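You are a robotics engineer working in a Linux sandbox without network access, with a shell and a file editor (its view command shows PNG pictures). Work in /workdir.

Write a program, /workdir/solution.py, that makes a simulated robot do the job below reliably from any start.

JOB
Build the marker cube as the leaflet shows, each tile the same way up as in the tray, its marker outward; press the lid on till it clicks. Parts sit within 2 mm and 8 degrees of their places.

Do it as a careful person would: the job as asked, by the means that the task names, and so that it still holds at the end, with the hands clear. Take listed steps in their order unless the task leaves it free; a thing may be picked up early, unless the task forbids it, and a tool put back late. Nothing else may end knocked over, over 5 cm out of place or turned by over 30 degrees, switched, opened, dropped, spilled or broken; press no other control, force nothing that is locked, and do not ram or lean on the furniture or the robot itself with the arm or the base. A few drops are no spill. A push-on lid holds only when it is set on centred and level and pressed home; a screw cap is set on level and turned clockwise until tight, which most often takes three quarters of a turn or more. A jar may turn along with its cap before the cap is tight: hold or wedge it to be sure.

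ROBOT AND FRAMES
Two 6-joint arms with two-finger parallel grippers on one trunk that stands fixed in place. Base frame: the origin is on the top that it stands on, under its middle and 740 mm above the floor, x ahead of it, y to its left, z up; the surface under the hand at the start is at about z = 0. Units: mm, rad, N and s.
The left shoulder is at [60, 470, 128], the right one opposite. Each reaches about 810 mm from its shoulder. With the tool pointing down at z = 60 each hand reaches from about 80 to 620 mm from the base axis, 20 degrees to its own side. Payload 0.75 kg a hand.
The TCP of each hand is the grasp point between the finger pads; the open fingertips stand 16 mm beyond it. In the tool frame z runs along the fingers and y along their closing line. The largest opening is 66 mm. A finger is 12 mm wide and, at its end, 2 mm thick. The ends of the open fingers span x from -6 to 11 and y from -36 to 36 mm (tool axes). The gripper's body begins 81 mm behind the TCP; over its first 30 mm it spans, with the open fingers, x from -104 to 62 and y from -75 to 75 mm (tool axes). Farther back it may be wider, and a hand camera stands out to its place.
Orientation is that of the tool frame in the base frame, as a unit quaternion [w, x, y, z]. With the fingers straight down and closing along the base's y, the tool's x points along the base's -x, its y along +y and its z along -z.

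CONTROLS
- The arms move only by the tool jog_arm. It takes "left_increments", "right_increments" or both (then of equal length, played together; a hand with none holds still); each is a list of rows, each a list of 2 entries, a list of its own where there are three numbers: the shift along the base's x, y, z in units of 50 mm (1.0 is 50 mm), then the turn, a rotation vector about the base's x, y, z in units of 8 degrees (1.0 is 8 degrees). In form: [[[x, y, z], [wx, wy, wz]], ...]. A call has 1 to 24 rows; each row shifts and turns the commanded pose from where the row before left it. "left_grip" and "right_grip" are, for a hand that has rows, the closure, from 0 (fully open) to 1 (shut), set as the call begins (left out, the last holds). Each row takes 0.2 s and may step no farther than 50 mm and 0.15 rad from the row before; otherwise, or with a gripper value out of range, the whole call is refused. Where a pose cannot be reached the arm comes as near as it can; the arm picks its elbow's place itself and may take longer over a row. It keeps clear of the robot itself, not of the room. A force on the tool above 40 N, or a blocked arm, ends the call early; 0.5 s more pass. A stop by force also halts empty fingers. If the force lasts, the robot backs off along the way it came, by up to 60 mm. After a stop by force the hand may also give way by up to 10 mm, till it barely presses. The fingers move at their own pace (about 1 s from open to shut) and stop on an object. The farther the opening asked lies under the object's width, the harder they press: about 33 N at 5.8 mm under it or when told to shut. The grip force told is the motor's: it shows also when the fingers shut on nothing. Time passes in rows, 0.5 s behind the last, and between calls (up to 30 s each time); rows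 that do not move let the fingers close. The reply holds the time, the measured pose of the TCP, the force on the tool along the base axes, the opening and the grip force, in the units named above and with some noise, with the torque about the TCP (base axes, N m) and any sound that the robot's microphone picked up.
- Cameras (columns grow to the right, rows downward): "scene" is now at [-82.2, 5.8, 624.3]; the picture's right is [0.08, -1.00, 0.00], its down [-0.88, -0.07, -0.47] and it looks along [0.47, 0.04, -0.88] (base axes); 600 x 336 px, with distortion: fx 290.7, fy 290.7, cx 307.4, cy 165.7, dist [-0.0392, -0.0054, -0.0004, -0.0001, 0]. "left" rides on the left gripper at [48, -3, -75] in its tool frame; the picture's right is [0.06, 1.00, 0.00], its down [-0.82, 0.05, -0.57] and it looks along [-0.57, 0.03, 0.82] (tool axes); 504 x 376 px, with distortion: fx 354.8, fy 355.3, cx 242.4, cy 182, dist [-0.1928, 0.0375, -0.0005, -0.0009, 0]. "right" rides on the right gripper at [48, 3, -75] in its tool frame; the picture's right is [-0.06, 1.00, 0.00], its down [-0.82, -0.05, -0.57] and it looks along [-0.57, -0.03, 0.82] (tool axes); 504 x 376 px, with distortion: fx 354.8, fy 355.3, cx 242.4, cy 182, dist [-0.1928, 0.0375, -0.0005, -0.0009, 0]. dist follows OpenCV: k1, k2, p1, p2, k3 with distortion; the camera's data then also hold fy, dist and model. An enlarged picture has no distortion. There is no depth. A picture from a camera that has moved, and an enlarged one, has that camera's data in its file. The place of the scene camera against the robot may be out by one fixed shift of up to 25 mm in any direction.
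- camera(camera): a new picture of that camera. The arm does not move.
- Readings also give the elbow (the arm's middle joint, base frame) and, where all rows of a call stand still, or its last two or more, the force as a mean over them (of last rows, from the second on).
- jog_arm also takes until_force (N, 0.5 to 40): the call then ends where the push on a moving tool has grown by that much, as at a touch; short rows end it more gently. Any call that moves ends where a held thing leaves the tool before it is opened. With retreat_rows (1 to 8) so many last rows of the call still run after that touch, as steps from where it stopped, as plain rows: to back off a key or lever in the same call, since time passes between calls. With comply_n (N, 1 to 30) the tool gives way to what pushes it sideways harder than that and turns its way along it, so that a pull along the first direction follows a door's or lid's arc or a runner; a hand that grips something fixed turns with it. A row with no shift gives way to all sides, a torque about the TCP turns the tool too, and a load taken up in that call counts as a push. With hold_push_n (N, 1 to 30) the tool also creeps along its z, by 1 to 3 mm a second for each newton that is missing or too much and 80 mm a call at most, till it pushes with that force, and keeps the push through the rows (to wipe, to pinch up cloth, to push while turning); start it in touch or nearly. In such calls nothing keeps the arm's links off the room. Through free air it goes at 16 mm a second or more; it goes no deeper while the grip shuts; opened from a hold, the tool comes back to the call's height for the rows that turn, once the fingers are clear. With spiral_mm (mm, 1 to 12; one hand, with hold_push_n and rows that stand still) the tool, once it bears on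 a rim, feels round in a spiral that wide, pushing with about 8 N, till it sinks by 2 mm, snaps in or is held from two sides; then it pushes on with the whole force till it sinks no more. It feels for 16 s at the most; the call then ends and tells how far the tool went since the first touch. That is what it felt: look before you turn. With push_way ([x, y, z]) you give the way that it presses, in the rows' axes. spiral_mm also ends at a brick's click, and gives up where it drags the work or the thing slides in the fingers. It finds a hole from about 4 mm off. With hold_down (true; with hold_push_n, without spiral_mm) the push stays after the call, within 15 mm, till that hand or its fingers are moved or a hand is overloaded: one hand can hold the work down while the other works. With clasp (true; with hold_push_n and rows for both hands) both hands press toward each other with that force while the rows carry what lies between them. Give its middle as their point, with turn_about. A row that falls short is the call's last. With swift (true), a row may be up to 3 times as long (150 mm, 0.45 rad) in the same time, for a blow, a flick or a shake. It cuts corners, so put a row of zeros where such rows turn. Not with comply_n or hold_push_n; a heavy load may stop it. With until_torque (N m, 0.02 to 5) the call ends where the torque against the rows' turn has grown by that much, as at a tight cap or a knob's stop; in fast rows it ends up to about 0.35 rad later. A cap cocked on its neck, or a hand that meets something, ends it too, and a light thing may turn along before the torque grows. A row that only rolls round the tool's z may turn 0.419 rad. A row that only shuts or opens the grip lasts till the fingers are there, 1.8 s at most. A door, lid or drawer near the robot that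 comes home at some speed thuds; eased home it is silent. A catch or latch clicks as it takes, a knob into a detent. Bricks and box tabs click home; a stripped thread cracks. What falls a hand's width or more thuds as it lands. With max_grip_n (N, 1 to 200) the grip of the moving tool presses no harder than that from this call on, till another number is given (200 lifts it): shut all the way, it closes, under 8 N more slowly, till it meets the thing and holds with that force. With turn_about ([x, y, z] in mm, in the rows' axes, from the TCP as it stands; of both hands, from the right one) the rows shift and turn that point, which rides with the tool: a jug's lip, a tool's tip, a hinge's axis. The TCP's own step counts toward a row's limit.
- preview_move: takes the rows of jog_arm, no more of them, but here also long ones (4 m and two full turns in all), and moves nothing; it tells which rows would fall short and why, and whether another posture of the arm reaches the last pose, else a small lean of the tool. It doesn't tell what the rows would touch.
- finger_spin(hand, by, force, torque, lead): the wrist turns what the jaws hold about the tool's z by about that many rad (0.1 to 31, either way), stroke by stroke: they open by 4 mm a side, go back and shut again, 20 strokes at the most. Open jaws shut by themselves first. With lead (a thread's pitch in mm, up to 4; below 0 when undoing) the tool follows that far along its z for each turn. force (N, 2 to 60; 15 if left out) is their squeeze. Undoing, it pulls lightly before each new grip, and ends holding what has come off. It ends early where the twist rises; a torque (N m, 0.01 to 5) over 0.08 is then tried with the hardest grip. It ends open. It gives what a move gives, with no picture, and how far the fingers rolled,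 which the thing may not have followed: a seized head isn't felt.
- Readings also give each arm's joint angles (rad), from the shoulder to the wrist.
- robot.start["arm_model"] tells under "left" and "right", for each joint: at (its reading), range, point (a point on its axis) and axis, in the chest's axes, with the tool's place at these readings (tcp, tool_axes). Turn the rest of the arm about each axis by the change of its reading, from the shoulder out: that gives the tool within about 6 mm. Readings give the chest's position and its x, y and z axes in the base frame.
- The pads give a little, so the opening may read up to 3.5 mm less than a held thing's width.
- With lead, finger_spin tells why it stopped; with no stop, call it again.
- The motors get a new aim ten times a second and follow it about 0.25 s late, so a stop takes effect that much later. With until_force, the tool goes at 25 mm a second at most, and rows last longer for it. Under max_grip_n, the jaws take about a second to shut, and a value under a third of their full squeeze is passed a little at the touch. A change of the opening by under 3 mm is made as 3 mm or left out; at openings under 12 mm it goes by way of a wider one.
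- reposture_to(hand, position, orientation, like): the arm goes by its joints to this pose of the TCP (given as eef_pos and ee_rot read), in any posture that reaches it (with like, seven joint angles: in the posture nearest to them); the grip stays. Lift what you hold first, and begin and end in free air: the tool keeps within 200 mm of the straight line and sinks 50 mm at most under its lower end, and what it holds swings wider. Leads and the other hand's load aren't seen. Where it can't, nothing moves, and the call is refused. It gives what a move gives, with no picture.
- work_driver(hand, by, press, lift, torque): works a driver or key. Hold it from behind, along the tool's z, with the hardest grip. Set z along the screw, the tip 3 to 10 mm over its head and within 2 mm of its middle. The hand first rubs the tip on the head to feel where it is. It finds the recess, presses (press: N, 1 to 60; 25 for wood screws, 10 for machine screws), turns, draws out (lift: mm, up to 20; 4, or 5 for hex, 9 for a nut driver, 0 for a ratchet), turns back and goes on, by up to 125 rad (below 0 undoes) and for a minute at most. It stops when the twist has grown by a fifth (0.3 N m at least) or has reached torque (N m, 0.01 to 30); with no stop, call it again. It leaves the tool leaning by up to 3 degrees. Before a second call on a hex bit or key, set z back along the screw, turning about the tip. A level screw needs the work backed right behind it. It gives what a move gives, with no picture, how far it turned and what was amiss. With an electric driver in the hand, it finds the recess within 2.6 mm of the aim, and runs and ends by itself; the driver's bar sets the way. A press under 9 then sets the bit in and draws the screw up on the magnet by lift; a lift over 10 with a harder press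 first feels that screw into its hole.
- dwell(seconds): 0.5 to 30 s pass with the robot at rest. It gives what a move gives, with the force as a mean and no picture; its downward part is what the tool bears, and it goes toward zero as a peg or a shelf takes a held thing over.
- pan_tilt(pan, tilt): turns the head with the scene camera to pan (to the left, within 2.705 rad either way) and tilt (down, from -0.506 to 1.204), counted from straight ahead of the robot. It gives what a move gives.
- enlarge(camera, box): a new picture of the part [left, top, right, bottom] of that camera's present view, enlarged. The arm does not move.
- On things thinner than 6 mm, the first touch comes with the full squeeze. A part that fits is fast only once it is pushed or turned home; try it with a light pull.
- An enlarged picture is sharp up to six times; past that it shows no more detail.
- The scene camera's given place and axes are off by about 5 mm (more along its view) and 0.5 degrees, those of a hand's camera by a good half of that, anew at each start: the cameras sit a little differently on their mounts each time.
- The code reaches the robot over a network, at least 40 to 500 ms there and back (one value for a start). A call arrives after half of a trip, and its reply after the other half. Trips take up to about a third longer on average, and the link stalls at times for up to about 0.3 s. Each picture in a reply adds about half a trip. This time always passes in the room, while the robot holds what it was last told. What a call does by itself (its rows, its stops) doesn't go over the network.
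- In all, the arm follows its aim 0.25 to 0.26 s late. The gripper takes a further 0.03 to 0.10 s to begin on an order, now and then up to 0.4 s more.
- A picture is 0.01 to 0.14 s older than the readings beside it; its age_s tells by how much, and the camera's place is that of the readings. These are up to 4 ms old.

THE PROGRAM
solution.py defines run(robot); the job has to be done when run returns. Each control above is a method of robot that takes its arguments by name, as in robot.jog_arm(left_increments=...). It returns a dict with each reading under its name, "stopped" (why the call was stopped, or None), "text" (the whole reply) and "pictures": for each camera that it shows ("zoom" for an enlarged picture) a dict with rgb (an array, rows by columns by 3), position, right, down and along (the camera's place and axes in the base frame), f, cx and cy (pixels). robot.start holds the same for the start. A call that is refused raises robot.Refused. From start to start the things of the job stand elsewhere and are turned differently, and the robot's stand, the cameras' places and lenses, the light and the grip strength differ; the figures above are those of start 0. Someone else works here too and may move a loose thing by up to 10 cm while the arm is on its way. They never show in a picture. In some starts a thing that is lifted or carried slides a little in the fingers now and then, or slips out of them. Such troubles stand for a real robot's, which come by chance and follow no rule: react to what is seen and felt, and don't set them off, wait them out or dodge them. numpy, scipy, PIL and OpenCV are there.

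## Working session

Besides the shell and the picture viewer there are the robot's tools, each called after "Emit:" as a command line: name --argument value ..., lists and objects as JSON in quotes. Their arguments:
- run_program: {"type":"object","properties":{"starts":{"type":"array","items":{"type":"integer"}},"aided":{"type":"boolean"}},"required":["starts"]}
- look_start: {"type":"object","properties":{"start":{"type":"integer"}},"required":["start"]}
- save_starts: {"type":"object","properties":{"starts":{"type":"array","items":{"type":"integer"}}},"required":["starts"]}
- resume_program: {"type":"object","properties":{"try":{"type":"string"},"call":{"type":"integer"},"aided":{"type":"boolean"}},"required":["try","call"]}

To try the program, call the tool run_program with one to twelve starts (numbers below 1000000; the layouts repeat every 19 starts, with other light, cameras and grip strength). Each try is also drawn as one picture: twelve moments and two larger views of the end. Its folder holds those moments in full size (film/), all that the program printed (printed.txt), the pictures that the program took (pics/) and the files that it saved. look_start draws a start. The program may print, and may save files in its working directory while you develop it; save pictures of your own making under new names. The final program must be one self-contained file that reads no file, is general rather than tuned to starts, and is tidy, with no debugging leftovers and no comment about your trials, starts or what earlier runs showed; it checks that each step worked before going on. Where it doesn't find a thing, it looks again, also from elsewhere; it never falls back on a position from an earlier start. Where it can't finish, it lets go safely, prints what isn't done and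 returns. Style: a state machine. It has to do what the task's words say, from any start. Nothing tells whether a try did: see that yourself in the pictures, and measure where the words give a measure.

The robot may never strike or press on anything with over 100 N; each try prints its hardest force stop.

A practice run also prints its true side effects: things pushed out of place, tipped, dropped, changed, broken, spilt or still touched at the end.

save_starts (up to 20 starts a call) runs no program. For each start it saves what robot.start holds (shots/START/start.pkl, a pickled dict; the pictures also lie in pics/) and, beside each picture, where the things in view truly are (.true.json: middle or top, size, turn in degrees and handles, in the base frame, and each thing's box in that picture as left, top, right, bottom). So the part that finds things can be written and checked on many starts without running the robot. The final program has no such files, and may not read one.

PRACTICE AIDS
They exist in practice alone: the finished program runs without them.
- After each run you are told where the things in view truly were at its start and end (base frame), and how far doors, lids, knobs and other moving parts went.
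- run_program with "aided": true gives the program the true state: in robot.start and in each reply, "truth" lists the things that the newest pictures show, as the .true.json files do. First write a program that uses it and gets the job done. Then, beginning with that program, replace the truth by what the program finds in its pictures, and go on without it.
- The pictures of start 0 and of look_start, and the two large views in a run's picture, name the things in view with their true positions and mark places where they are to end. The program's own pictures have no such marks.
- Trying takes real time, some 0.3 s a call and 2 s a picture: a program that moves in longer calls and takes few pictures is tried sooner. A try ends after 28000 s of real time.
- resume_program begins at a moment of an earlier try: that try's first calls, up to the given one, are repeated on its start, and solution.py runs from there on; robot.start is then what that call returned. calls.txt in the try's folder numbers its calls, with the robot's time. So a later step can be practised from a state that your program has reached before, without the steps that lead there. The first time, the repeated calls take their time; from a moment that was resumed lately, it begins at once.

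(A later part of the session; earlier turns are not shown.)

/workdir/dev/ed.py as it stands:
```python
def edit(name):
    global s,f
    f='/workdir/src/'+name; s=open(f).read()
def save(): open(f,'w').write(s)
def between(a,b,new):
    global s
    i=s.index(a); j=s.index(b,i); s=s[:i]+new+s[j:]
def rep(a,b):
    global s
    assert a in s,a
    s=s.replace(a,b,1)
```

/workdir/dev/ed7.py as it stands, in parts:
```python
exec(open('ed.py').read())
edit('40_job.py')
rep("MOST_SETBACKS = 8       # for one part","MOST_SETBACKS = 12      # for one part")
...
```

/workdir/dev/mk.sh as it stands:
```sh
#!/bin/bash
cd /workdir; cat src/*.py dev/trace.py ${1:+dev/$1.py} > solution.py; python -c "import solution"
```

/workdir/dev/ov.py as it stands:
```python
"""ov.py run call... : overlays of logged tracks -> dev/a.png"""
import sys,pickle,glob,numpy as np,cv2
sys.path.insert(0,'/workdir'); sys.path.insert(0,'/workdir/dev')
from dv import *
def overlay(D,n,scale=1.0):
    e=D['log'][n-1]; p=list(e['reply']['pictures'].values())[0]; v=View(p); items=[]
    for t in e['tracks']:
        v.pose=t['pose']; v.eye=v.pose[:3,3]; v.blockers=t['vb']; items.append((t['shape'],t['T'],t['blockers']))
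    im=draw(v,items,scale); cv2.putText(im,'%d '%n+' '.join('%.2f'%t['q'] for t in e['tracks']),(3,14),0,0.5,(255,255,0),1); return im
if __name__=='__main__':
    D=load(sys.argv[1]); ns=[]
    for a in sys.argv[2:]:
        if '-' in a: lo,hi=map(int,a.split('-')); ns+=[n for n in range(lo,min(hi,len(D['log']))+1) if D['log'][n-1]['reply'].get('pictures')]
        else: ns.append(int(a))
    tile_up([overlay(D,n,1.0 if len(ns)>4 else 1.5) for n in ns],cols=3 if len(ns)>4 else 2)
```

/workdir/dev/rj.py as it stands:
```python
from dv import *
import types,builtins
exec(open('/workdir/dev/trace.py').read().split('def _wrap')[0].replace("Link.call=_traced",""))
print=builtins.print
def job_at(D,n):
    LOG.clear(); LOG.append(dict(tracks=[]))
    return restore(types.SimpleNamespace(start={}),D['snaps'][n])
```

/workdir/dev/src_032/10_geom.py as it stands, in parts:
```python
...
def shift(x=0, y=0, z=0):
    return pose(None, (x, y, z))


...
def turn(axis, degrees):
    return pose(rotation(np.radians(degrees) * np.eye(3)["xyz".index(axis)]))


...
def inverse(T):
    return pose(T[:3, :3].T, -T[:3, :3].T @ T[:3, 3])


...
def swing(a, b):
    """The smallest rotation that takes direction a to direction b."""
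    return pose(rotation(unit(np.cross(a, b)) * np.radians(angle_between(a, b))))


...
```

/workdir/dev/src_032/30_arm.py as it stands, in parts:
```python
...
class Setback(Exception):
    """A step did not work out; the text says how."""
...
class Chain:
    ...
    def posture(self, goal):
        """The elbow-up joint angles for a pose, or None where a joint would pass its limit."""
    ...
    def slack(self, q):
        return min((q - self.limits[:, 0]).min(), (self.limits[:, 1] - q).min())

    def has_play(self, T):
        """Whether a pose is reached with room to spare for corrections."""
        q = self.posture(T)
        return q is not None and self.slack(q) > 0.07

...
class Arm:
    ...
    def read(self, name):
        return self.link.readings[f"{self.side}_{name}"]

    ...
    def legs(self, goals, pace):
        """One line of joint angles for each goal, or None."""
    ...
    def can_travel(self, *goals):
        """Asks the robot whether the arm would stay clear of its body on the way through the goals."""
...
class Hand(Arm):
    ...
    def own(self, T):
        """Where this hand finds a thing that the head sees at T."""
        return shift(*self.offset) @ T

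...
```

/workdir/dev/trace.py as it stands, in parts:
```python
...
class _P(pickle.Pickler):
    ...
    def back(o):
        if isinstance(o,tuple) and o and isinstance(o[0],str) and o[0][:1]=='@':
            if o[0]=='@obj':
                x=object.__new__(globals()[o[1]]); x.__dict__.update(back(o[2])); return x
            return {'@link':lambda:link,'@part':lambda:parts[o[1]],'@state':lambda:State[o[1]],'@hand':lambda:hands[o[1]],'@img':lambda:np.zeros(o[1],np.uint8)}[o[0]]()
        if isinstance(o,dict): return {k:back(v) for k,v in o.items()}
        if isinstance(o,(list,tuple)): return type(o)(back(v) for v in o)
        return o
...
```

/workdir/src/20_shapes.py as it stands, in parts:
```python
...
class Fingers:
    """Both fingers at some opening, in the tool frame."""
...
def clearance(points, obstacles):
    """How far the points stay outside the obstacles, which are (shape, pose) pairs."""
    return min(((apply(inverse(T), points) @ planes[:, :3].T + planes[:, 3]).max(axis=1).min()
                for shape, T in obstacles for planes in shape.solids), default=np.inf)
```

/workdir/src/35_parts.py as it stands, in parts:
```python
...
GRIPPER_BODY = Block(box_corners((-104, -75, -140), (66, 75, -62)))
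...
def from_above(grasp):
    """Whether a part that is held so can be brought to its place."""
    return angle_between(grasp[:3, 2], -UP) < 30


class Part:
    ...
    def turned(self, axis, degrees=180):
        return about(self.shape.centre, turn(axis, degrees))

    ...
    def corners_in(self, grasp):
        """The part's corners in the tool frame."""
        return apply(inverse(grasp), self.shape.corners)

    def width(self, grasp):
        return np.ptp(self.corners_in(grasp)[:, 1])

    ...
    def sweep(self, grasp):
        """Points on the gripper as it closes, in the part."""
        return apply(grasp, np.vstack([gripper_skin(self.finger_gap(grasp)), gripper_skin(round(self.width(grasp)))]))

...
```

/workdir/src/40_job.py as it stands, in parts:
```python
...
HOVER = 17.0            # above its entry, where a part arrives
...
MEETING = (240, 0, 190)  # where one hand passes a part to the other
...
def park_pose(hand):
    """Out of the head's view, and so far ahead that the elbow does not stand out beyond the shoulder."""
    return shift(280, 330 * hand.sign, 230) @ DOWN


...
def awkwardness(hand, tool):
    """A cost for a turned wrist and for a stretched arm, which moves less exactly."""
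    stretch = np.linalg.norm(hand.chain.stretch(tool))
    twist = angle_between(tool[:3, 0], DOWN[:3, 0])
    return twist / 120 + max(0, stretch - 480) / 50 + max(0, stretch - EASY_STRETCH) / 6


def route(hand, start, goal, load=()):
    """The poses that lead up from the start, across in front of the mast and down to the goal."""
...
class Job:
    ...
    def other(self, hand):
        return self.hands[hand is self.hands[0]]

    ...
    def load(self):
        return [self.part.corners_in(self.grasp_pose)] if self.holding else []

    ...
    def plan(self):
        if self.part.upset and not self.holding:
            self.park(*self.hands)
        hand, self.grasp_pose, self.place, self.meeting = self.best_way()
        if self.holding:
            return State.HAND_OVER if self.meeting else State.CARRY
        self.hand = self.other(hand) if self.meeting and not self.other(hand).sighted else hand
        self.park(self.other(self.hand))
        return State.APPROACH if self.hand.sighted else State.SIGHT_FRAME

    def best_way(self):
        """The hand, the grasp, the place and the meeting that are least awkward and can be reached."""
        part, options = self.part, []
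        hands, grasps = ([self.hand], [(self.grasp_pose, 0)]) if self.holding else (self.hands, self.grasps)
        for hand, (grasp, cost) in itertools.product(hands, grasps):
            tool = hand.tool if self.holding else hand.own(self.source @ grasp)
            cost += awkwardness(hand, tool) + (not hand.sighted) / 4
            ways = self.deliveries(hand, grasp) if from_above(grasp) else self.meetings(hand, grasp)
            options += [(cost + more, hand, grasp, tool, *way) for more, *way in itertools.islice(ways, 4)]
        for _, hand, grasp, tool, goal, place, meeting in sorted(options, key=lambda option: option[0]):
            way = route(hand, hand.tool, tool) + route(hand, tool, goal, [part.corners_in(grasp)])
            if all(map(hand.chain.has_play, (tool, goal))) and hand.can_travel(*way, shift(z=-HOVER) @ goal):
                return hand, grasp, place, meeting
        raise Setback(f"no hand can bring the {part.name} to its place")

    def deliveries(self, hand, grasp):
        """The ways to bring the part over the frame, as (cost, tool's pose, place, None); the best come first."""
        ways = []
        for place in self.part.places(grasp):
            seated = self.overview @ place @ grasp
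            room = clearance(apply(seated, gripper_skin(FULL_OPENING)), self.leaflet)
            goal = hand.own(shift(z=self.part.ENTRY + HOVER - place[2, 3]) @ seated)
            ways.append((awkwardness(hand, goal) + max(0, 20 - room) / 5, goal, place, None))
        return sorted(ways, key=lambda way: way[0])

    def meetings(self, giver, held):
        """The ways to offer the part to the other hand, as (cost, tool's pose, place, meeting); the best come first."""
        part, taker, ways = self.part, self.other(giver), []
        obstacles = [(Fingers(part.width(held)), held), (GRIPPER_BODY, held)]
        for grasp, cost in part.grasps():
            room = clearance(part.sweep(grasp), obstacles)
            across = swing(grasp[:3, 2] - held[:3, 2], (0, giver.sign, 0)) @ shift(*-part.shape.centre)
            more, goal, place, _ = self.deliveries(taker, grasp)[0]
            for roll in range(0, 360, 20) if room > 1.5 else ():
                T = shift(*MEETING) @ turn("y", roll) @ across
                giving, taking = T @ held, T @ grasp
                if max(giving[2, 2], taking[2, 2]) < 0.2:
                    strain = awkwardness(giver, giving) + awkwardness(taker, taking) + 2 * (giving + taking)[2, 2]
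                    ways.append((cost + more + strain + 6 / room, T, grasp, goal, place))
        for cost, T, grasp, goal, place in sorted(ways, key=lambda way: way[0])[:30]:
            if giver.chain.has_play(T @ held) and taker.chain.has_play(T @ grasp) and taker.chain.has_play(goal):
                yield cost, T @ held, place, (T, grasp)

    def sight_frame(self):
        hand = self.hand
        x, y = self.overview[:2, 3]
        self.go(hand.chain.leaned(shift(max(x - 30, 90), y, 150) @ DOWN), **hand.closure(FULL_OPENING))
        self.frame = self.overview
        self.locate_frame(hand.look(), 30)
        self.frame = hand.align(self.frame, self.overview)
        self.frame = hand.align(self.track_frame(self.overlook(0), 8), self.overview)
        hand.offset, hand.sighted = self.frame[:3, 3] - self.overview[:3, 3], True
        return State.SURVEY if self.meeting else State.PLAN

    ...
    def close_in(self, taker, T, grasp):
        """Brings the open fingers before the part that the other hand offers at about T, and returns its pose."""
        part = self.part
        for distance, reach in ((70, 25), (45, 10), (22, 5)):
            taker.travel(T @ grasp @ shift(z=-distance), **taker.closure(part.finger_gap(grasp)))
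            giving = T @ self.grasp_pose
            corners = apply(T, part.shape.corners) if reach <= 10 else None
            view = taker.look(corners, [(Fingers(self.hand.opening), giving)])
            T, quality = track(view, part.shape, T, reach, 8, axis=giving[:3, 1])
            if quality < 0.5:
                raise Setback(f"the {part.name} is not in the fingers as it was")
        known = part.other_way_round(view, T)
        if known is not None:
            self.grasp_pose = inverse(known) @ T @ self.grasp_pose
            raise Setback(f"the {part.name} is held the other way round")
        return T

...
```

Emit:
run_program --starts '[7,10,11,13,14,15]'

```text
start 7: the program ran to its end; ended at 653 s after 332 calls; force stops 1, the hardest at 47 N; side effects: mc orange is still touched; mc green is still touched; picture: runs/034_start7/film.png
truly, at the start (base frame, mm): cube frame middle [170.0, -27.0, 25.0], turned -113.0 degrees; brass ballast middle [67.0, 157.0, 11.0], turned 95.0 degrees; rubber damper middle [93.0, 232.0, 9.0], turned -90.0 degrees; motion sensor middle [185.0, 232.0, 9.0], turned -90.0 degrees; red marker tile middle [195.0, -153.0, 26.0], turned -88.0 degrees; green marker tile middle [108.0, -240.0, 26.0], turned -88.0 degrees; yellow marker tile middle [198.0, -237.0, 26.0], turned -88.0 degrees; orange marker tile middle [105.0, -156.0, 26.0], turned -88.0 degrees; cube lid middle [185.0, 152.0, 11.0], turned -90.0 degrees; marker cube leaflet middle [416.0, 40.0, 133.0], turned -100.0 degrees; marker tile tray middle [151.0, -197.0, 7.0], turned -88.0 degrees; cube core tray middle [145.0, 190.0, 6.0], turned -90.0 degrees
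truly, at the end (base frame, mm): cube frame middle [170.0, -24.0, 25.0], turned -114.0 degrees; rubber damper middle [170.0, -23.0, 25.0], turned -114.0 degrees; motion sensor middle [170.0, -23.0, 34.0], turned -110.0 degrees; red marker tile middle [148.0, -14.0, 28.0], turned -114.0 degrees; green marker tile middle [160.0, -45.0, 28.0], turned -24.0 degrees; yellow marker tile middle [192.0, -33.0, 28.0], turned 67.0 degrees; orange marker tile middle [136.0, -69.0, 52.0], turned 90.0 degrees; cube lid middle [185.0, 152.0, 11.0], turned -90.0 degrees; marker tile tray middle [151.0, -196.0, 7.0], turned -88.0 degrees; cube core tray middle [145.0, 190.0, 6.0], turned -90.0 degrees; marker cube leaflet middle [416.0, 40.0, 133.0], turned -100.0 degrees
carry: dropped on purpose
carry: dropped on purpose
carry: dropped on purpose
carry: dropped on purpose
inspect: the orange tile is not at its place
hand_over: the orange tile is held the other way round
plan: no hand can bring the orange tile to its place
plan: no hand can bring the orange tile to its place
plan: no hand can bring the orange tile to its place
plan: no hand can bring the orange tile to its place
plan: no hand can bring the orange tile to its place
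plan: no hand can bring the orange tile to its place
plan: no hand can bring the orange tile to its place
plan: no hand can bring the orange tile to its place
plan: no hand can bring the orange tile to its place
finish: stopped in row 17 (right hand): the force on the tool passed its limit at 47 N (the readings are from after the stop); the commanded pose is now the measured one
not fitted: orange tile, lid

start 10: the program ran to its end; ended at 421 s after 230 calls; force stops 0; side effects: none; picture: runs/034_start10/film.png
truly, at the start (base frame, mm): cube frame middle [192.0, -30.0, 25.0], turned -120.0 degrees; brass ballast middle [87.0, 52.0, 7.0], turned 18.0 degrees; rubber damper middle [98.0, 239.0, 9.0], turned -92.0 degrees; motion sensor middle [190.0, 235.0, 9.0], turned -92.0 degrees; red marker tile middle [208.0, -152.0, 26.0], turned -89.0 degrees; green marker tile middle [119.0, -237.0, 26.0], turned -89.0 degrees; yellow marker tile middle [209.0, -236.0, 26.0], turned -89.0 degrees; orange marker tile middle [118.0, -153.0, 26.0], turned -89.0 degrees; cube lid middle [156.0, 150.0, 11.0], turned 140.0 degrees; marker cube leaflet middle [427.0, 7.0, 133.0], turned -92.0 degrees; cube core tray middle [148.0, 195.0, 6.0], turned -92.0 degrees; marker tile tray middle [164.0, -194.0, 7.0], turned -89.0 degrees
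truly, at the end (base frame, mm): cube frame middle [191.0, -27.0, 25.0], turned -120.0 degrees; brass ballast middle [191.0, -27.0, 13.0], turned -16.0 degrees; rubber damper middle [191.0, -27.0, 25.0], turned -111.0 degrees; motion sensor middle [191.0, -27.0, 34.0], turned -114.0 degrees; red marker tile middle [139.0, -69.0, 2.0], turned 125.0 degrees; green marker tile middle [119.0, -238.0, 26.0], turned -89.0 degrees; yellow marker tile middle [209.0, -237.0, 26.0], turned -89.0 degrees; orange marker tile middle [118.0, -154.0, 26.0], turned -89.0 degrees; cube lid middle [156.0, 150.0, 11.0], turned 140.0 degrees; marker tile tray middle [164.0, -195.0, 7.0], turned -89.0 degrees; cube core tray middle [148.0, 195.0, 6.0], turned -92.0 degrees; marker cube leaflet middle [427.0, 7.0, 133.0], turned -92.0 degrees
carry: dropped on purpose
carry: dropped on purpose
approach: the red tile is not where it was
inspect: the red tile is not at its place
grasp: the fingers do not get to the red tile
inspect: the red tile is not at its place
grasp: the fingers do not get to the red tile
inspect: the red tile is not at its place
hand_over: the red tile is held the other way round
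plan: no hand can bring the red tile to its place
plan: no hand can bring the red tile to its place
plan: no hand can bring the red tile to its place
not fitted: red tile, green tile, yellow tile, orange tile, lid

start 11: the program ran to its end; ended at 368 s after 252 calls; force stops 0; side effects: none; picture: runs/034_start11/film.png
truly, at the start (base frame, mm): cube frame middle [211.0, 3.0, 25.0], turned -75.0 degrees; brass ballast middle [90.0, -22.0, 7.0], turned 57.0 degrees; rubber damper middle [95.0, 238.0, 9.0], turned -92.0 degrees; motion sensor middle [187.0, 234.0, 9.0], turned -92.0 degrees; red marker tile middle [205.0, -141.0, 26.0], turned -89.0 degrees; green marker tile middle [116.0, -226.0, 26.0], turned -89.0 degrees; yellow marker tile middle [206.0, -225.0, 26.0], turned -89.0 degrees; orange marker tile middle [115.0, -142.0, 26.0], turned -89.0 degrees; cube lid middle [118.0, 135.0, 11.0], turned 88.0 degrees; marker cube leaflet middle [463.0, 28.0, 133.0], turned -93.0 degrees; marker tile tray middle [160.0, -184.0, 7.0], turned -89.0 degrees; cube core tray middle [145.0, 194.0, 6.0], turned -92.0 degrees
truly, at the end (base frame, mm): cube frame middle [281.0, -18.0, 25.0], turned -74.0 degrees; brass ballast middle [281.0, -18.0, 13.0], turned 89.0 degrees; rubber damper middle [281.0, -18.0, 25.0], turned -73.0 degrees; red marker tile middle [258.0, -24.0, 28.0], turned -74.0 degrees; orange marker tile middle [274.0, 5.0, 28.0], turned -164.0 degrees; cube lid middle [281.0, -18.0, 50.0], turned -74.0 degrees; cube core tray middle [145.0, 194.0, 6.0], turned -92.0 degrees; marker tile tray middle [160.0, -185.0, 7.0], turned -89.0 degrees; marker cube leaflet middle [463.0, 28.0, 133.0], turned -93.0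 degrees
sight_frame: the frame is not where it was
carry: dropped on purpose
carry: dropped on purpose
the cube is built

start 13: the program ran to its end; ended at 684 s after 382 calls; force stops 0; side effects: none; picture: runs/034_start13/film.png
truly, at the start (base frame, mm): cube frame middle [200.0, 39.0, 25.0], turned -90.0 degrees; brass ballast middle [87.0, 44.0, 7.0], turned 4.0 degrees; rubber damper middle [101.0, 232.0, 9.0], turned -91.0 degrees; motion sensor middle [192.0, 230.0, 9.0], turned -91.0 degrees; red marker tile middle [191.0, -141.0, 26.0], turned -89.0 degrees; green marker tile middle [103.0, -226.0, 26.0], turned -89.0 degrees; yellow marker tile middle [193.0, -225.0, 26.0], turned -89.0 degrees; orange marker tile middle [101.0, -142.0, 26.0], turned -89.0 degrees; cube lid middle [191.0, 150.0, 11.0], turned -91.0 degrees; marker cube leaflet middle [395.0, -31.0, 133.0], turned -89.0 degrees; marker tile tray middle [147.0, -183.0, 7.0], turned -89.0 degrees; cube core tray middle [151.0, 189.0, 6.0], turned -91.0 degrees
truly, at the end (base frame, mm): cube frame middle [196.0, 33.0, 25.0], turned -97.0 degrees; rubber damper middle [196.0, 33.0, 25.0], turned -142.0 degrees; motion sensor middle [196.0, 33.0, 34.0], turned 147.0 degrees; red marker tile middle [172.0, 36.0, 28.0], turned -97.0 degrees; green marker tile middle [187.0, -25.0, 2.0], turned 170.0 degrees; yellow marker tile middle [193.0, -225.0, 26.0], turned -89.0 degrees; orange marker tile middle [101.0, -143.0, 26.0], turned -89.0 degrees; cube lid middle [190.0, 151.0, 11.0], turned -91.0 degrees; marker tile tray middle [147.0, -184.0, 7.0], turned -89.0 degrees; cube core tray middle [151.0, 190.0, 6.0], turned -91.0 degrees; marker cube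 leaflet middle [395.0, -31.0, 133.0], turned -89.0 degrees
carry: dropped on purpose
inspect: the rubber damper is not at its place
carry: dropped on purpose
grasp: the fingers do not get to the motion sensor
carry: dropped on purpose
inspect: the red tile is not at its place
carry: dropped on purpose
hand_over: the green tile is held the other way round
plan: no hand can bring the green tile to its place
plan: no hand can bring the green tile to its place
plan: no hand can bring the green tile to its place
plan: no hand can bring the green tile to its place
plan: no hand can bring the green tile to its place
plan: no hand can bring the green tile to its place
plan: no hand can bring the green tile to its place
plan: no hand can bring the green tile to its place
not fitted: green tile, yellow tile, orange tile, lid

start 14: the program ran to its end; ended at 431 s after 210 calls; force stops 0; side effects: none; picture: runs/034_start14/film.png
truly, at the start (base frame, mm): cube frame middle [101.0, 8.0, 25.0], turned -78.0 degrees; brass ballast middle [64.0, 156.0, 11.0], turned 67.0 degrees; rubber damper middle [61.0, 226.0, 9.0], turned -89.0 degrees; motion sensor middle [153.0, 228.0, 9.0], turned -89.0 degrees; red marker tile middle [150.0, -150.0, 26.0], turned -88.0 degrees; green marker tile middle [63.0, -237.0, 26.0], turned -88.0 degrees; yellow marker tile middle [153.0, -234.0, 26.0], turned -88.0 degrees; orange marker tile middle [60.0, -153.0, 26.0], turned -88.0 degrees; cube lid middle [155.0, 148.0, 11.0], turned -89.0 degrees; marker cube leaflet middle [418.0, -47.0, 133.0], turned -87.0 degrees; cube core tray middle [114.0, 185.0, 6.0], turned -89.0 degrees; marker tile tray middle [106.0, -193.0, 7.0], turned -88.0 degrees
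truly, at the end (base frame, mm): cube frame middle [99.0, 11.0, 25.0], turned -79.0 degrees; brass ballast middle [99.0, 11.0, 13.0], turned 75.0 degrees; rubber damper middle [99.0, 11.0, 25.0], turned -73.0 degrees; motion sensor middle [99.0, 12.0, 34.0], turned -78.0 degrees; red marker tile middle [76.0, 7.0, 28.0], turned -79.0 degrees; green marker tile middle [157.0, -113.0, 15.0], turned -62.0 degrees; yellow marker tile middle [153.0, -234.0, 26.0], turned -88.0 degrees; orange marker tile middle [60.0, -153.0, 26.0], turned -88.0 degrees; cube lid middle [155.0, 148.0, 11.0], turned -89.0 degrees; cube core tray middle [114.0, 185.0, 6.0], turned -89.0 degrees; marker tile tray middle [106.0, -194.0, 7.0], turned -88.0 degrees; marker cube leaflet middle [418.0, -47.0, 133.0], turned -87.0 degrees
carry: dropped on purpose
carry: dropped on purpose
inspect: the green tile is not at its place
plan: no hand can bring the green tile to its place
plan: no hand can bring the green tile to its place
plan: no hand can bring the green tile to its place
plan: no hand can bring the green tile to its place
plan: no hand can bring the green tile to its place
plan: no hand can bring the green tile to its place
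plan: no hand can bring the green tile to its place
plan: no hand can bring the green tile to its place
plan: no hand can bring the green tile to its place
plan: no hand can bring the green tile to its place
not fitted: green tile, yellow tile, orange tile, lid

start 15: the program ran to its end; ended at 439 s after 273 calls; force stops 0; side effects: none; picture: runs/034_start15/film.png
truly, at the start (base frame, mm): cube frame middle [213.0, -20.0, 25.0], turned -78.0 degrees; brass ballast middle [65.0, 139.0, 11.0], turned -64.0 degrees; rubber damper middle [93.0, 232.0, 9.0], turned -90.0 degrees; motion sensor middle [185.0, 232.0, 9.0], turned -90.0 degrees; red marker tile middle [197.0, -145.0, 26.0], turned -90.0 degrees; green marker tile middle [108.0, -230.0, 26.0], turned -90.0 degrees; yellow marker tile middle [198.0, -229.0, 26.0], turned -90.0 degrees; orange marker tile middle [107.0, -146.0, 26.0], turned -90.0 degrees; cube lid middle [162.0, 142.0, 11.0], turned 99.0 degrees; marker cube leaflet middle [403.0, 5.0, 133.0], turned -88.0 degrees; marker tile tray middle [152.0, -187.0, 7.0], turned -90.0 degrees; cube core tray middle [145.0, 190.0, 6.0], turned -90.0 degrees
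truly, at the end (base frame, mm): cube frame middle [211.0, -17.0, 25.0], turned -78.0 degrees; brass ballast middle [211.0, -17.0, 13.0], turned 22.0 degrees; rubber damper middle [210.0, -17.0, 25.0], turned -92.0 degrees; motion sensor middle [210.0, -17.0, 34.0], turned -83.0 degrees; red marker tile middle [187.0, -22.0, 28.0], turned -78.0 degrees; green marker tile middle [215.0, -40.0, 28.0], turned 12.0 degrees; yellow marker tile middle [226.0, -164.0, 24.0], turned -71.0 degrees; orange marker tile middle [107.0, -146.0, 26.0], turned -90.0 degrees; cube lid middle [162.0, 142.0, 11.0], turned 99.0 degrees; marker tile tray middle [152.0, -188.0, 7.0], turned -90.0 degrees; cube core tray middle [145.0, 190.0, 6.0], turned -90.0 degrees; marker cube leaflet middle [403.0, 5.0, 133.0], turned -88.0 degrees
carry: dropped on purpose
inspect: the brass ballast is not at its place
carry: dropped on purpose
inspect: the rubber damper is not at its place
carry: dropped on purpose
inspect: the yellow tile is not at its place
hand_over: the yellow tile is held the other way round
plan: no hand can bring the yellow tile to its place
plan: no hand can bring the yellow tile to its place
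plan: no hand can bring the yellow tile to its place
plan: no hand can bring the yellow tile to its place
plan: no hand can bring the yellow tile to its place
plan: no hand can bring the yellow tile to its place
plan: no hand can bring the yellow tile to its place
plan: no hand can bring the yellow tile to its place
plan: no hand can bring the yellow tile to its place
not fitted: yellow tile, orange tile, lid
```

```bash
cd /workdir/dev; for s in 7 13 15; do echo == $s; grep -n "DROP" ../runs/034_start$s/trace.txt | tail -1; awk '/DROP/{n=NR} {a[NR]=$0} END{for(i=n;i<=NR;i++)print a[i]}' ../runs/034_start$s/trace.txt | sed -E 's/recognise \[[^]]*\]/recognise/' | cut -c1-190 | grep -v "settle\|best_frame\|INSPECTED" | awk '/no hand can/{c++} c<1' ; done
```

```text
== 7
270:DROP orange tile route [ 150.  -121.8  111.5] yaw 67 up [-0. -0. -1.]
DROP orange tile route [ 150.  -121.8  111.5] yaw 67 up [-0. -0. -1.]
carry: dropped on purpose
277 RECOVER orange tile t=514
279 INSPECT orange tile t=518
      281 find_at_place Cube q 0.83 [179.98 -25.98   1.4 ] yaw -113.6 tilt [ 0.2 -0.5]
      281 <genexpr> Plate q 0.16 [189.49  -8.9   48.4 ] yaw 160.9 tilt [-15.7   5.2]
      281 <genexpr> Plate q 0.17 [186.93 -10.21  42.77] yaw 156.0 tilt [-13.8   5.6]
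      281 <genexpr> Plate q 0.22 [195.94   2.9   33.09] yaw 156.6 tilt [14.6 -7.2]
      281 <genexpr> Plate q 0.22 [195.56   2.01  28.39] yaw 156.3 tilt [14.7 -6.3]
      281 <genexpr> Plate q 0.22 [195.99   1.7   27.8 ] yaw 156.5 tilt [14.5 -7.3]
      281 <genexpr> Plate q 0.20 [192.52   0.55  10.5 ] yaw 155.9 tilt [ 9.8 -1.7]
      281 <genexpr> Plate q 0.30 [192.29  -0.6   11.38] yaw 156.0 tilt [ 7.7 -1.4]
      281 <genexpr> Plate q 0.30 [192.29  -0.6   11.37] yaw 156.0 tilt [ 7.7 -1.4]
      281 recognise None
inspect: the orange tile is not at its place
281 RECOVER orange tile t=520
283 SURVEY orange tile t=536
      288 recognise [156.  -73.9  11.3] yaw 1 up [0.04 0.92 0.39]
288 PLAN orange tile t=546
   plan right MEET source [158.8 -74.9   4.7] yaw 1 up [0.04 0.92 0.39] tool yaw 92 tip [ 0.   -2.09  7.85] place yaw -113 pitch 44
289 APPROACH orange tile t=546
      291 recognise [160.3 -71.6   2.9] yaw 1 up [0.01 0.93 0.38]
      293 approach Plate q 1.00 [159.9 -71.2   2.9] yaw 1 up [0.01 0.93 0.38]
293 GRASP orange tile t=562
297 HAND_OVER orange tile t=570
      301 close_in Plate q 0.98 [220.94 -11.81 166.06] yaw -179.9 tilt [-13.1   0.3]
      303 close_in Plate q 0.74 [221.04 -12.3  166.04] yaw -179.6 tilt [-13.    0.2]
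      305 close_in Plate q 0.75 [220.84 -12.61 166.1 ] yaw -179.6 tilt [-13.1   0.2]
hand_over: the orange tile is held the other way round
309 RECOVER orange tile t=598
310 SURVEY orange tile t=600
313 PLAN orange tile t=605
== 13
259:DROP green tile frame [192.2   3.3 112.5] yaw -95 up [ 0.   -0.01 -1.  ]
DROP green tile frame [192.2   3.3 112.5] yaw -95 up [ 0.   -0.01 -1.  ]
carry: dropped on purpose
327 RECOVER green tile t=578
329 INSPECT green tile t=581
      331 find_at_place Cube q 0.87 [193.91  30.14   0.16] yaw -95.4 tilt [-0.3 -0.2]
      331 <genexpr> Plate q 0.11 [194.5    5.72  46.65] yaw -6.1 tilt [-17.4   0.2]
      331 <genexpr> Plate q 0.09 [195.07  10.15  39.4 ] yaw -6.2 tilt [-3.6 -0.9]
      331 <genexpr> Plate q 0.16 [200.29  11.32  39.6 ] yaw -5.9 tilt [ 3. -9.]
      331 <genexpr> Plate q 0.15 [190.88  -3.01  27.92] yaw -6.1 tilt [-12.9  -2.7]
      331 <genexpr> Plate q 0.15 [190.83  -3.    27.88] yaw -6.1 tilt [-12.9  -2.6]
      331 <genexpr> Plate q 0.14 [189.53  -1.2   17.59] yaw -5.0 tilt [-13.6   3.2]
      331 <genexpr> Plate q 0.16 [192.13   0.02   7.44] yaw -5.3 tilt [-16.2   1.3]
      331 <genexpr> Plate q 0.18 [192.03   0.07   7.1 ] yaw -5.3 tilt [-16.2   1.6]
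      331 recognise [215.6 -18.1  21.7] yaw 165 up [ 1. -0. -0.]
331 PLAN green tile t=582
   plan right MEET source [227.7 -13.7  21.5] yaw 165 up [ 1. -0. -0.] tool yaw -10 tip [10.11  0.   17.67] place yaw 175 pitch 67
334 APPROACH green tile t=594
      336 recognise None
      336 recognise [179.8 -50.    1.4] yaw 170 up [0.05 1.   0.07]
336 PLAN green tile t=598
   plan right MEET source [192.  -45.6   1.2] yaw 170 up [0.05 1.   0.07] tool yaw -100 tip [ 0.   -2.16  9.86] place yaw 85 pitch 86
339 APPROACH green tile t=609
      341 recognise [180.5 -49.3   2. ] yaw 170 up [0.01 1.   0.06]
      343 approach Plate q 1.00 [180.3 -48.5   3.1] yaw 170 up [-0.  1.  0.]
343 GRASP green tile t=616
347 HAND_OVER green tile t=622
      350 close_in Plate q 0.97 [236.3 -16.5 170.6] yaw -180 up [0.02 0.7  0.72]
      352 close_in Plate q 0.85 [236.7 -17.1 170.5] yaw -179 up [0.01 0.7  0.72]
      354 close_in Plate q 0.85 [236.9 -16.9 170.2] yaw -179 up [0.01 0.7  0.72]
hand_over: the green tile is held the other way round
358 RECOVER green tile t=644
359 SURVEY green tile t=645
362 PLAN green tile t=650
== 15
195:DROP yellow tile route [205.6 -96.2 109.2] yaw 10 up [-0. -0. -1.]
DROP yellow tile route [205.6 -96.2 109.2] yaw 10 up [-0. -0. -1.]
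carry: dropped on purpose
209 RECOVER yellow tile t=311
211 INSPECT yellow tile t=314
      213 find_at_place Cube q 0.80 [196.62  -7.49  -1.38] yaw -79.2 tilt [ 0.1 -0.8]
      213 <genexpr> Plate q 0.16 [215.73  -2.05  44.14] yaw 102.7 tilt [1.9 4.4]
      213 <genexpr> Plate q 0.16 [215.72  -2.05  44.07] yaw 102.6 tilt [1.9 4.4]
      213 <genexpr> Plate q 0.18 [221.88  -4.65  26.87] yaw 101.8 tilt [-0.6  2.3]
      213 <genexpr> Plate q 0.19 [222.43  -4.46  25.71] yaw 102.0 tilt [-0.3  1.2]
      213 <genexpr> Plate q 0.18 [227.2   -2.05  21.46] yaw 100.2 tilt [ 4.  -7.3]
      213 <genexpr> Plate q 0.18 [227.13  -5.5   17.11] yaw 101.7 tilt [-2.8 -9.3]
      213 <genexpr> Plate q 0.19 [227.09  -5.61  16.68] yaw 101.7 tilt [-3.  -9.4]
      213 <genexpr> Plate q 0.28 [221.66  -3.86  -2.36] yaw 100.5 tilt [ 1.5 -0.6]
      213 recognise None
inspect: the yellow tile is not at its place
213 RECOVER yellow tile t=316
215 SURVEY yellow tile t=324
      220 recognise [ 222.8 -161.6    8.9] yaw 138 up [-1.    0.01  0.01]
220 PLAN yellow tile t=331
   plan right MEET source [ 216.3 -158.7   21.5] yaw 138 up [-1.    0.01  0.01] tool yaw -88 tip [-10.19   0.    17.87] place yaw 101 pitch 68
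221 APPROACH yellow tile t=331
      223 recognise [ 211.  -153.    21.1] yaw 123 up [-1.    0.01  0.02]
      225 approach Plate q 0.95 [ 211.4 -153.9   23.8] yaw -114 up [-1.    0.03 -0.06]
225 GRASP yellow tile t=346
234 HAND_OVER yellow tile t=357
      238 close_in Plate q 0.85 [249.4 -36.7 173.1] yaw 92 up [-0.79  0.04  0.62]
      240 close_in Plate q 0.95 [249.4 -36.5 174.3] yaw 93 up [-0.79  0.06  0.61]
      242 close_in Plate q 0.92 [249.5 -36.2 173.9] yaw 93 up [-0.79  0.06  0.61]
hand_over: the yellow tile is held the other way round
247 RECOVER yellow tile t=387
248 SURVEY yellow tile t=388
251 PLAN yellow tile t=394
```

```bash
cd /workdir/dev; for s in 14 10; do echo == $s; awk '/DROP/{n=NR} {a[NR]=$0} END{for(i=n;i<=NR;i++)print a[i]}' ../runs/034_start$s/trace.txt | sed -E 's/recognise \[[^]]*\]/recognise/' | cut -c1-190 | grep -v "best_frame\|INSPECTED\|genexpr\|find_at" | awk '/no hand can/{c++} c<1' ; done; cat ob.py; cat rs.py
```

```text
== 14
DROP green tile route [ 150.  -104.5  104.3] yaw -79 up [-0.   -0.01 -1.  ]
carry: dropped on purpose
147 RECOVER green tile t=282
149 INSPECT green tile t=285
      151 recognise None
inspect: the green tile is not at its place
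151 RECOVER green tile t=289
153 SURVEY green tile t=296
      157 recognise [ 170.7 -109.7    8.6] yaw -0 up [-0.28  0.96 -0.01]
157 PLAN green tile t=303
   plan right MEET source [ 170.2 -109.5    9.7] yaw -0 up [-0.28  0.96 -0.01] tool yaw 90 tip [ 0.   -1.76 10.01] place yaw -79 pitch 90
158 APPROACH green tile t=303
      160 recognise [ 158.7 -104.8    8.3] yaw -1 up [-0.28  0.96  0.07]
      162 approach Plate q 0.87 [ 157.3 -104.8    7.2] yaw -1 up [-0.29  0.95  0.07]
162 GRASP green tile t=322
   settle 4 left [0.83 0.65 2.66]
169 HAND_OVER green tile t=333
      173 close_in Plate q 0.98 [246.4 -35.9 176.7] yaw -179 up [0.02 0.83 0.56]
      175 close_in Plate q 0.99 [248.3 -26.1 180.8] yaw -178 up [0.01 0.8  0.59]
      177 close_in Plate q 0.99 [247.7 -25.7 180.2] yaw -178 up [0.01 0.8  0.59]
   settle 1 left [ 0.39  0.38 -0.06]
184 PLAN green tile t=368
== 10
DROP red tile route [189.2 -64.6 109.5] yaw 150 up [ 0. -0. -1.]
carry: dropped on purpose
135 RECOVER red tile t=195
137 INSPECT red tile t=197
      139 recognise [134.4 -75.4   2.7] yaw 126 up [-0.36  0.71  0.61]
139 PLAN red tile t=199
   plan left  source [127.5 -67.9   3.8] yaw 126 up [-0.36  0.71  0.61] tool yaw -160 tip [ 0.  0. 27.] place yaw -30 pitch 10
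142 APPROACH red tile t=215
      145 recognise None
      145 recognise None
approach: the red tile is not where it was
145 RECOVER red tile t=225
147 INSPECT red tile t=229
      150 recognise None
inspect: the red tile is not at its place
150 RECOVER red tile t=237
152 SURVEY red tile t=251
      156 recognise [115.  -77.    6.5] yaw 123 up [-0.03  1.   -0.01]
156 PLAN red tile t=256
   plan right MEET source [115.6 -77.1   5.1] yaw 123 up [-0.03  1.   -0.01] tool yaw 33 tip [ 0.   -1.92 10.02] place yaw -30 pitch -89
157 APPROACH red tile t=256
      159 recognise [124.9 -83.9   2.9] yaw 123 up [-0.01  1.   -0.04]
      161 approach Plate q 0.95 [124.6 -84.    2.5] yaw 124 up [ 0.    1.   -0.04]
161 GRASP red tile t=268
   settle 0 left [-0.79  0.69 11.62]
grasp: the fingers do not get to the red tile
162 RECOVER red tile t=270
164 INSPECT red tile t=273
      166 recognise None
inspect: the red tile is not at its place
166 RECOVER red tile t=276
168 SURVEY red tile t=284
      172 recognise [115.  -77.    6.6] yaw 123 up [-0.03  1.   -0.01]
172 PLAN red tile t=289
   plan right MEET source [115.6 -77.1   5.1] yaw 123 up [-0.03  1.   -0.01] tool yaw -147 tip [ 0.   -1.93 10.02] place yaw 150 pitch 89
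173 APPROACH red tile t=289
      176 recognise [124.4 -83.8   2.2] yaw 123 up [0.   1.   0.01]
      178 approach Plate q 1.00 [124.9 -84.    2.2] yaw 124 up [ 0.  1. -0.]
178 GRASP red tile t=306
   settle 0 left [-0.33 -0.3  11.65]
grasp: the fingers do not get to the red tile
179 RECOVER red tile t=308
181 INSPECT red tile t=311
      184 recognise None
inspect: the red tile is not at its place
184 RECOVER red tile t=319
186 SURVEY red tile t=333
      190 recognise [115.  -77.    6.6] yaw 123 up [-0.03  1.   -0.01]
190 PLAN red tile t=338
   plan right MEET source [115.6 -77.1   5.1] yaw 123 up [-0.03  1.   -0.01] tool yaw -147 tip [-0.06 -0.49  8.84] place yaw -30 pitch 68
191 APPROACH red tile t=338
      194 recognise [119.9 -87.1  -2.8] yaw 124 up [0. 1. 0.]
      196 approach Plate q 1.00 [124.2 -83.6   2.5] yaw 124 up [ 0.  1. -0.]
196 GRASP red tile t=355
   settle 6 left [-0.5   0.97  1.45]
205 HAND_OVER red tile t=366
      210 close_in Plate q 0.98 [232.2 -11.5 170.4] yaw -178 up [-0.01  0.55  0.84]
      212 close_in Plate q 0.87 [232.1 -12.  169.7] yaw -178 up [-0.01  0.55  0.84]
      214 close_in Plate q 0.87 [232.2 -12.1 170.1] yaw -178 up [-0.01  0.55  0.84]
hand_over: the red tile is held the other way round
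218 RECOVER red tile t=396
219 SURVEY red tile t=397
222 PLAN red tile t=402
"""ob.py run:call,call run:call... : best part fit in each picture"""
from ov import *
def best(D,n,scale=0.8):
    e=D['log'][n-1]; p=list(e['reply']['pictures'].values())[0]; v=View(p); items=[]
    ts=[t for t in e['tracks'] if type(t['shape']).__name__!='Cube']
    if ts:
        t=max(ts,key=lambda t:t['q']); v.pose=t['pose']; v.eye=v.pose[:3,3]; v.blockers=t['vb']; items=[(t['shape'],t['T'],t['blockers'])]
    im=draw(v,items,scale*504/v.size[0]); cv2.putText(im,'%d %s'%(n,'%.2f'%t['q'] if ts else ''),(3,14),0,0.5,(255,255,0),1); return im
ims=[]
for a in sys.argv[1:]:
    r,ns=a.split(':'); D=load('/workdir/runs/'+r); ims+=[best(D,int(n)) for n in ns.split(',')]
tile_up(ims,cols=4)
"""rs.py RUN CALL [experiment]: builds solution.py that resumes from the snapshot at that call"""
import sys,os,base64,zlib
sys.path.insert(0,'/workdir/dev')
from dv import *
D=load(sys.argv[1]); n=int(sys.argv[2]); snap=D['snaps'][n]
os.system('/workdir/dev/mk.sh '+' '.join(sys.argv[3:]))
open('/workdir/solution.py','a').write('\nRESUME=%r\n'%base64.b64encode(zlib.compress(pickle.dumps(snap))).decode())
print('resume at',n,snap['job']['state'],snap['job']['to_do'][:1])
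```

```bash
cd /workdir/dev; cat > ed10.py <<'EOF'
exec(open('ed.py').read())
edit('40_job.py')
rep("if self.part.upset and not self.holding:","if self.part.upset:")
between("    def best_way(self):","    def deliveries(",'''    def best_way(self):
        """The hand, the grasp, the place and the meeting that are least awkward and can be reached."""
        options, takings = [], functools.cache(self.takings)
        hands, grasps = ([self.hand], [(self.grasp_pose, 0)]) if self.holding else (self.hands, self.grasps)
        for hand, (grasp, cost) in itertools.product(hands, grasps):
            tool = hand.tool if self.holding else hand.own(self.source @ grasp)
            cost += awkwardness(hand, tool) + (not hand.sighted) / 4
            if from_above(grasp):
                ways = self.deliveries(hand, grasp)
            else:
                ways = self.meetings(hand, grasp, takings(self.other(hand)))
            options += [(cost + more, hand, grasp, tool, *way) for more, *way in itertools.islice(ways, 4)]
        for _, hand, grasp, tool, goal, place, meeting in sorted(options, key=lambda option: option[0]):
            if self.can_bring(hand, grasp, tool, goal):
                return hand, grasp, place, meeting
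        raise Setback(f"no hand can bring the {self.part.name} to its place")

    def can_bring(self, hand, grasp, tool, goal):
        """Whether a hand gets to one pose, and from there with the part to the goal and down from it."""
        way = route(hand, hand.tool, tool) + route(hand, tool, goal, [self.part.corners_in(grasp)])
        return all(map(hand.chain.has_play, (tool, goal))) and hand.can_travel(*way, shift(z=-HOVER) @ goal)

''')
between("    def meetings(self, giver, held):","    def sight_frame(",'''    def takings(self, hand):
        """The grasps with which a hand can bring the part to its place, each with a cost."""
        return [(grasp, cost + more) for grasp, cost in self.part.grasps()
                for more, goal, *_ in self.deliveries(hand, grasp)[:1] if self.can_bring(hand, grasp, hand.tool, goal)]

    def meetings(self, giver, held, takings):
        """The ways to offer the part to the other hand, as (cost, tool's pose, place, meeting); the best come first.

        Where the giver is in the way of all takings, the other hand takes the part from below, to pass it back.
        """
        part, taker, ways = self.part, self.other(giver), []
        obstacles = [(Fingers(part.width(held)), held), (GRIPPER_BODY, held)]
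        detours = [(part.turned("x") @ grasp, cost + 30) for grasp, cost in part.grasps() if held[2, 2] < 0]
        for grasp, cost in takings + detours:
            room = clearance(part.sweep(grasp), obstacles)
            across = swing(grasp[:3, 2] - held[:3, 2], (0, giver.sign, 0)) @ shift(*-part.shape.centre)
            for roll in range(0, 360, 20) if room > 1.5 else ():
                T = shift(*MEETING) @ turn("y", roll) @ across
                giving, taking = T @ held, T @ grasp
                if max(giving[2, 2], taking[2, 2]) < 0.2:
                    strain = awkwardness(giver, giving) + awkwardness(taker, taking) + 2 * (giving + taking)[2, 2]
                    ways.append((cost + strain + 6 / room, T, grasp))
        for cost, T, grasp in sorted(ways, key=lambda way: way[0])[:30]:
            if giver.chain.has_play(T @ held) and taker.chain.has_play(T @ grasp):
                yield cost, T @ held, part.place, (T, grasp)

''')
rep("""            self.grasp_pose = inverse(known) @ T @ self.grasp_pose
""","""            self.source, self.grasp_pose = self.source @ inverse(T) @ known, inverse(known) @ T @ self.grasp_pose
""")
save()
EOF
python ed10.py; awk 'length>120{print FILENAME": "FNR}' ../src/*.py; grep -n "self.place" ../src/40_job.py | cut -c1-150; python rs.py /workdir/runs/034_start13 362 stop; cat stop.py
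```

```text
86:        self.place = None       # the part's place in the frame
118:        return self.frame @ shift(z=height - self.place[2, 3]) @ self.place @ self.grasp_pose
241:        hand, self.grasp_pose, self.place, self.meeting = self.best_way()
482:        error = inverse(self.frame @ self.place) @ T
495:        return 0 if self.meeting else tool_yaw(self.frame @ self.place @ self.grasp_pose)
500:        frame, quality = track(view, self.cube, self.frame, 10, 2, [(part.shape, self.frame @ self.place)])
503:        self.frame, others, seat = frame, [(FRAME, frame)], frame @ self.place
505:        guesses = [seat @ shift(z=z) for z in np.arange(0, part.ENTRY - self.place[2, 3] + 1, 3)]
resume at 362 ('@state', 'RECOVER') [('@part', 'green tile')]


def experiment(job):
    n=len(job.fitted)
    while job.state is not State.DONE and len(job.fitted)==n:
        try: job.state=getattr(job,job.state.name.lower())()
        except Setback as s:
            print('SETBACK',s); job.setbacks+=1; job.state=State.RECOVER if job.setbacks<4 else State.FINISH
```

```bash
cd /workdir/dev; sed -i 's/if held\[2, 2\] < 0\]/if held[2, 2] < 0.5]/' ../src/40_job.py; sed -i 's/job.setbacks<4/job.setbacks<9/' stop.py; python rs.py /workdir/runs/034_start13 359 stop
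```

```text
resume at 359 ('@state', 'SURVEY') [('@part', 'green tile')]
```

Emit:
resume_program --try "runs/034_start13" --call 359

```text
start 13: the program ran to its end; ended at 755 s after 91 calls; force stops 0; side effects: none; picture: runs/035_start13/film.png
truly, at the start (base frame, mm): cube frame middle [200.0, 39.0, 25.0], turned -90.0 degrees; brass ballast middle [87.0, 44.0, 7.0], turned 4.0 degrees; rubber damper middle [101.0, 232.0, 9.0], turned -91.0 degrees; motion sensor middle [192.0, 230.0, 9.0], turned -91.0 degrees; red marker tile middle [191.0, -141.0, 26.0], turned -89.0 degrees; green marker tile middle [103.0, -226.0, 26.0], turned -89.0 degrees; yellow marker tile middle [193.0, -225.0, 26.0], turned -89.0 degrees; orange marker tile middle [101.0, -142.0, 26.0], turned -89.0 degrees; cube lid middle [191.0, 150.0, 11.0], turned -91.0 degrees; marker cube leaflet middle [395.0, -31.0, 133.0], turned -89.0 degrees; marker tile tray middle [147.0, -183.0, 7.0], turned -89.0 degrees; cube core tray middle [151.0, 189.0, 6.0], turned -91.0 degrees
truly, at the end (base frame, mm): cube frame middle [197.0, 32.0, 25.0], turned -96.0 degrees; brass ballast middle [198.0, 32.0, 13.0], turned -1.0 degrees; rubber damper middle [198.0, 32.0, 25.0], turned -141.0 degrees; motion sensor middle [197.0, 32.0, 34.0], turned 149.0 degrees; red marker tile middle [174.0, 34.0, 28.0], turned -96.0 degrees; green marker tile middle [195.0, 8.0, 28.0], turned -6.0 degrees; yellow marker tile middle [193.0, -225.0, 26.0], turned -89.0 degrees; orange marker tile middle [101.0, -143.0, 26.0], turned -89.0 degrees; cube lid middle [190.0, 151.0, 11.0], turned -91.0 degrees; marker cube leaflet middle [395.0, -31.0, 133.0], turned -89.0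 degrees; cube core tray middle [151.0, 190.0, 6.0], turned -91.0 degrees; marker tile tray middle [147.0, -184.0, 7.0], turned -89.0 degrees
359 SURVEY green tile t=645
      362 best_frame [0.69] [201.19  33.98   9.73] yaw -95.3 tilt [0.3 0.6]
362 PLAN green tile t=650
   plan right MEET source [192.4 -44.2   2.9] yaw 170 up [-0.  1.  0.] tool yaw 80 tip [-0.43 -1.34 33.93] place yaw 81 pitch -86
379 HAND_OVER green tile t=650
      382 close_in Plate q 1.00 [230.1  13.6 203.4] yaw 0 up [ 0.32  0.65 -0.69]
      384 close_in Plate q 1.00 [230.1  14.2 203.2] yaw 0 up [ 0.32  0.65 -0.69]
      386 close_in Plate q 1.00 [230.2  14.6 203.3] yaw 0 up [ 0.32  0.65 -0.69]
   settle 1 left [ 0.04 -0.03  0.82]
393 PLAN green tile t=680
   plan left MEET source [192.4 -44.2   2.9] yaw 170 up [-0.  1.  0.] tool yaw 28 tip [ 0.3   0.55 16.47] place yaw -95 pitch 0
412 HAND_OVER green tile t=686
      417 close_in Plate q 0.75 [241.5  16.3 193.2] yaw 4 up [ 0.99  0.15 -0.  ]
      419 close_in Plate q 0.99 [241.2  14.4 193. ] yaw 1 up [ 0.99  0.15 -0.01]
      421 close_in Plate q 0.99 [241.   14.5 192.8] yaw 1 up [ 0.99  0.15 -0.01]
   settle 2 left [ 0.53 -0.21  0.53]
430 PLAN green tile t=726
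SETBACK a pose was beyond the joints' limits
430 RECOVER green tile t=726
431 SURVEY green tile t=727
SETBACK a pose was beyond the joints' limits
431 RECOVER green tile t=727
432 SURVEY green tile t=728
SETBACK a pose was beyond the joints' limits
432 RECOVER green tile t=728
433 SURVEY green tile t=729
      437 best_frame [0.69] [201.36  33.99   9.38] yaw -95.4 tilt [0.2 0.6]
437 PLAN green tile t=738
   plan right  source [192.4 -44.2   2.9] yaw 170 up [-0.  1.  0.] tool yaw 1 tip [ 0.61 -0.42 27.26] place yaw 85 pitch -0
438 CARRY green tile t=738
      440 best_frame [0.84] [193.79  30.07   0.15] yaw -95.5 tilt [-0.2 -0.3]
440 ENGAGE green tile t=743
   442 in frame [-0.38 -0.02 49.17] yaw 0.1 tilt [-0.1  0. ] z 55.17 F [2.0, 3.6, 6.2] tip [ 0.05 -0.55 27.31]
   settle 1 left [0.3  0.24 3.67]
   445 in frame [ 0.27 -0.13 38.5 ] yaw -0.3 tilt [-0.9 -0.1] z 44.50 F [-1.4, -4.9, 3.2] tip [ 0.07 -0.58 27.35]
445 RELEASE green tile t=749
   447 in frame [-0.47 -0.33 17.64] yaw -0.1 tilt [-0.4 -0.1] z 23.64 F [0.4, 4.2, 6.8] tip [ 0.06 -0.56 27.35]
448 INSPECT green tile t=753
      450 find_at_place Cube q 0.85 [194.61  29.47   0.06] yaw -95.3 tilt [-0.2 -0.3]
      450 INSPECTED q 1.00 colour 1.00 [0.29 0.2  1.03] yaw -0.2 tilt [0.3 0. ]
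```

```bash
cd /workdir/dev; cat > t43.py <<'EOF'
from rj import *
D=load('/workdir/runs/035_start13'); job=job_at(D,431); h=job.hand
print(h.joints,h.chain.limits.T,h.chain.slack(h.joints)); print(h.tool)
way=route(h,h.tool,park_pose(h),job.load()); print(len(way))
print(h.chain.posture(park_pose(h)))
sl=h.chain.slack; h.chain.slack=lambda q:1
for leg in h.legs(way,35):
    for q in leg: print(q,round(sl(q),3))
EOF
python t43.py
```

```text
[0.87 0.17 2.2  2.17 1.07 2.34] [[-3.05 -1.82  0.03 -3.08 -1.8  -2.99]
 [ 3.05  1.22  3.11  3.03  2.24  3.12]] 0.7834259407114903
[[  0.98  -0.15  -0.11 243.3 ]
 [  0.11  -0.01   0.99 -27.89]
 [ -0.15  -0.99   0.01 201.9 ]
 [  0.     0.     0.     1.  ]]
1
[ 0.57 -0.32  1.9   0.    1.57  0.57]
[0.88 0.14 2.22 2.19 1.04 2.34] 0.784
[0.89 0.09 2.26 2.24 0.96 2.34] 0.785
[0.92 0.01 2.32 2.33 0.83 2.33] 0.701
[ 0.96 -0.07  2.36  2.43  0.7   2.31] 0.597
[ 1.   -0.13  2.39  2.57  0.56  2.26] 0.462
[ 1.05 -0.19  2.4   2.77  0.42  2.15] 0.263
[ 1.1  -0.24  2.41  3.12  0.29  1.89] -0.085
[ 1.15 -0.28  2.4   3.74  0.23  1.35] -0.706
[ 1.2  -0.31  2.38  4.41  0.26  0.76] -1.379
[ 1.24 -0.33  2.36  4.81  0.36  0.44] -1.779
[ 1.27 -0.34  2.33  5.03  0.48  0.3 ] -1.999
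[ 1.3  -0.34  2.29  5.17  0.6   0.24] -2.14
[ 1.31 -0.34  2.25  5.27  0.71  0.21] -2.243
[ 1.32 -0.33  2.22  5.36  0.82  0.21] -2.327
[ 1.31 -0.33  2.18  5.43  0.91  0.21] -2.399
[ 1.3  -0.32  2.14  5.5   1.    0.23] -2.465
[ 1.28 -0.31  2.1   5.56  1.08  0.24] -2.526
[ 1.26 -0.3   2.06  5.62  1.15  0.26] -2.585
[ 1.22 -0.29  2.03  5.67  1.21  0.29] -2.643
[ 1.19 -0.29  2.    5.73  1.27  0.31] -2.699
[ 1.14 -0.28  1.98  5.78  1.32  0.34] -2.754
[ 1.09 -0.28  1.95  5.84  1.37  0.37] -2.81
[ 1.04 -0.28  1.93  5.9   1.41  0.39] -2.865
[ 0.98 -0.28  1.92  5.95  1.45  0.42] -2.92
[ 0.92 -0.28  1.91  6.01  1.48  0.45] -2.976
[ 0.86 -0.29  1.9   6.06  1.5   0.48] -3.031
[ 0.79 -0.3   1.89  6.12  1.52  0.5 ] -3.087
[ 0.72 -0.3   1.89  6.17  1.54  0.52] -3.143
[ 0.64 -0.31  1.9   6.23  1.55  0.55] -3.199
[ 0.59 -0.32  1.9   6.27  1.56  0.56] -3.236
[ 0.57 -0.32  1.9   6.28  1.57  0.57] -3.253
```

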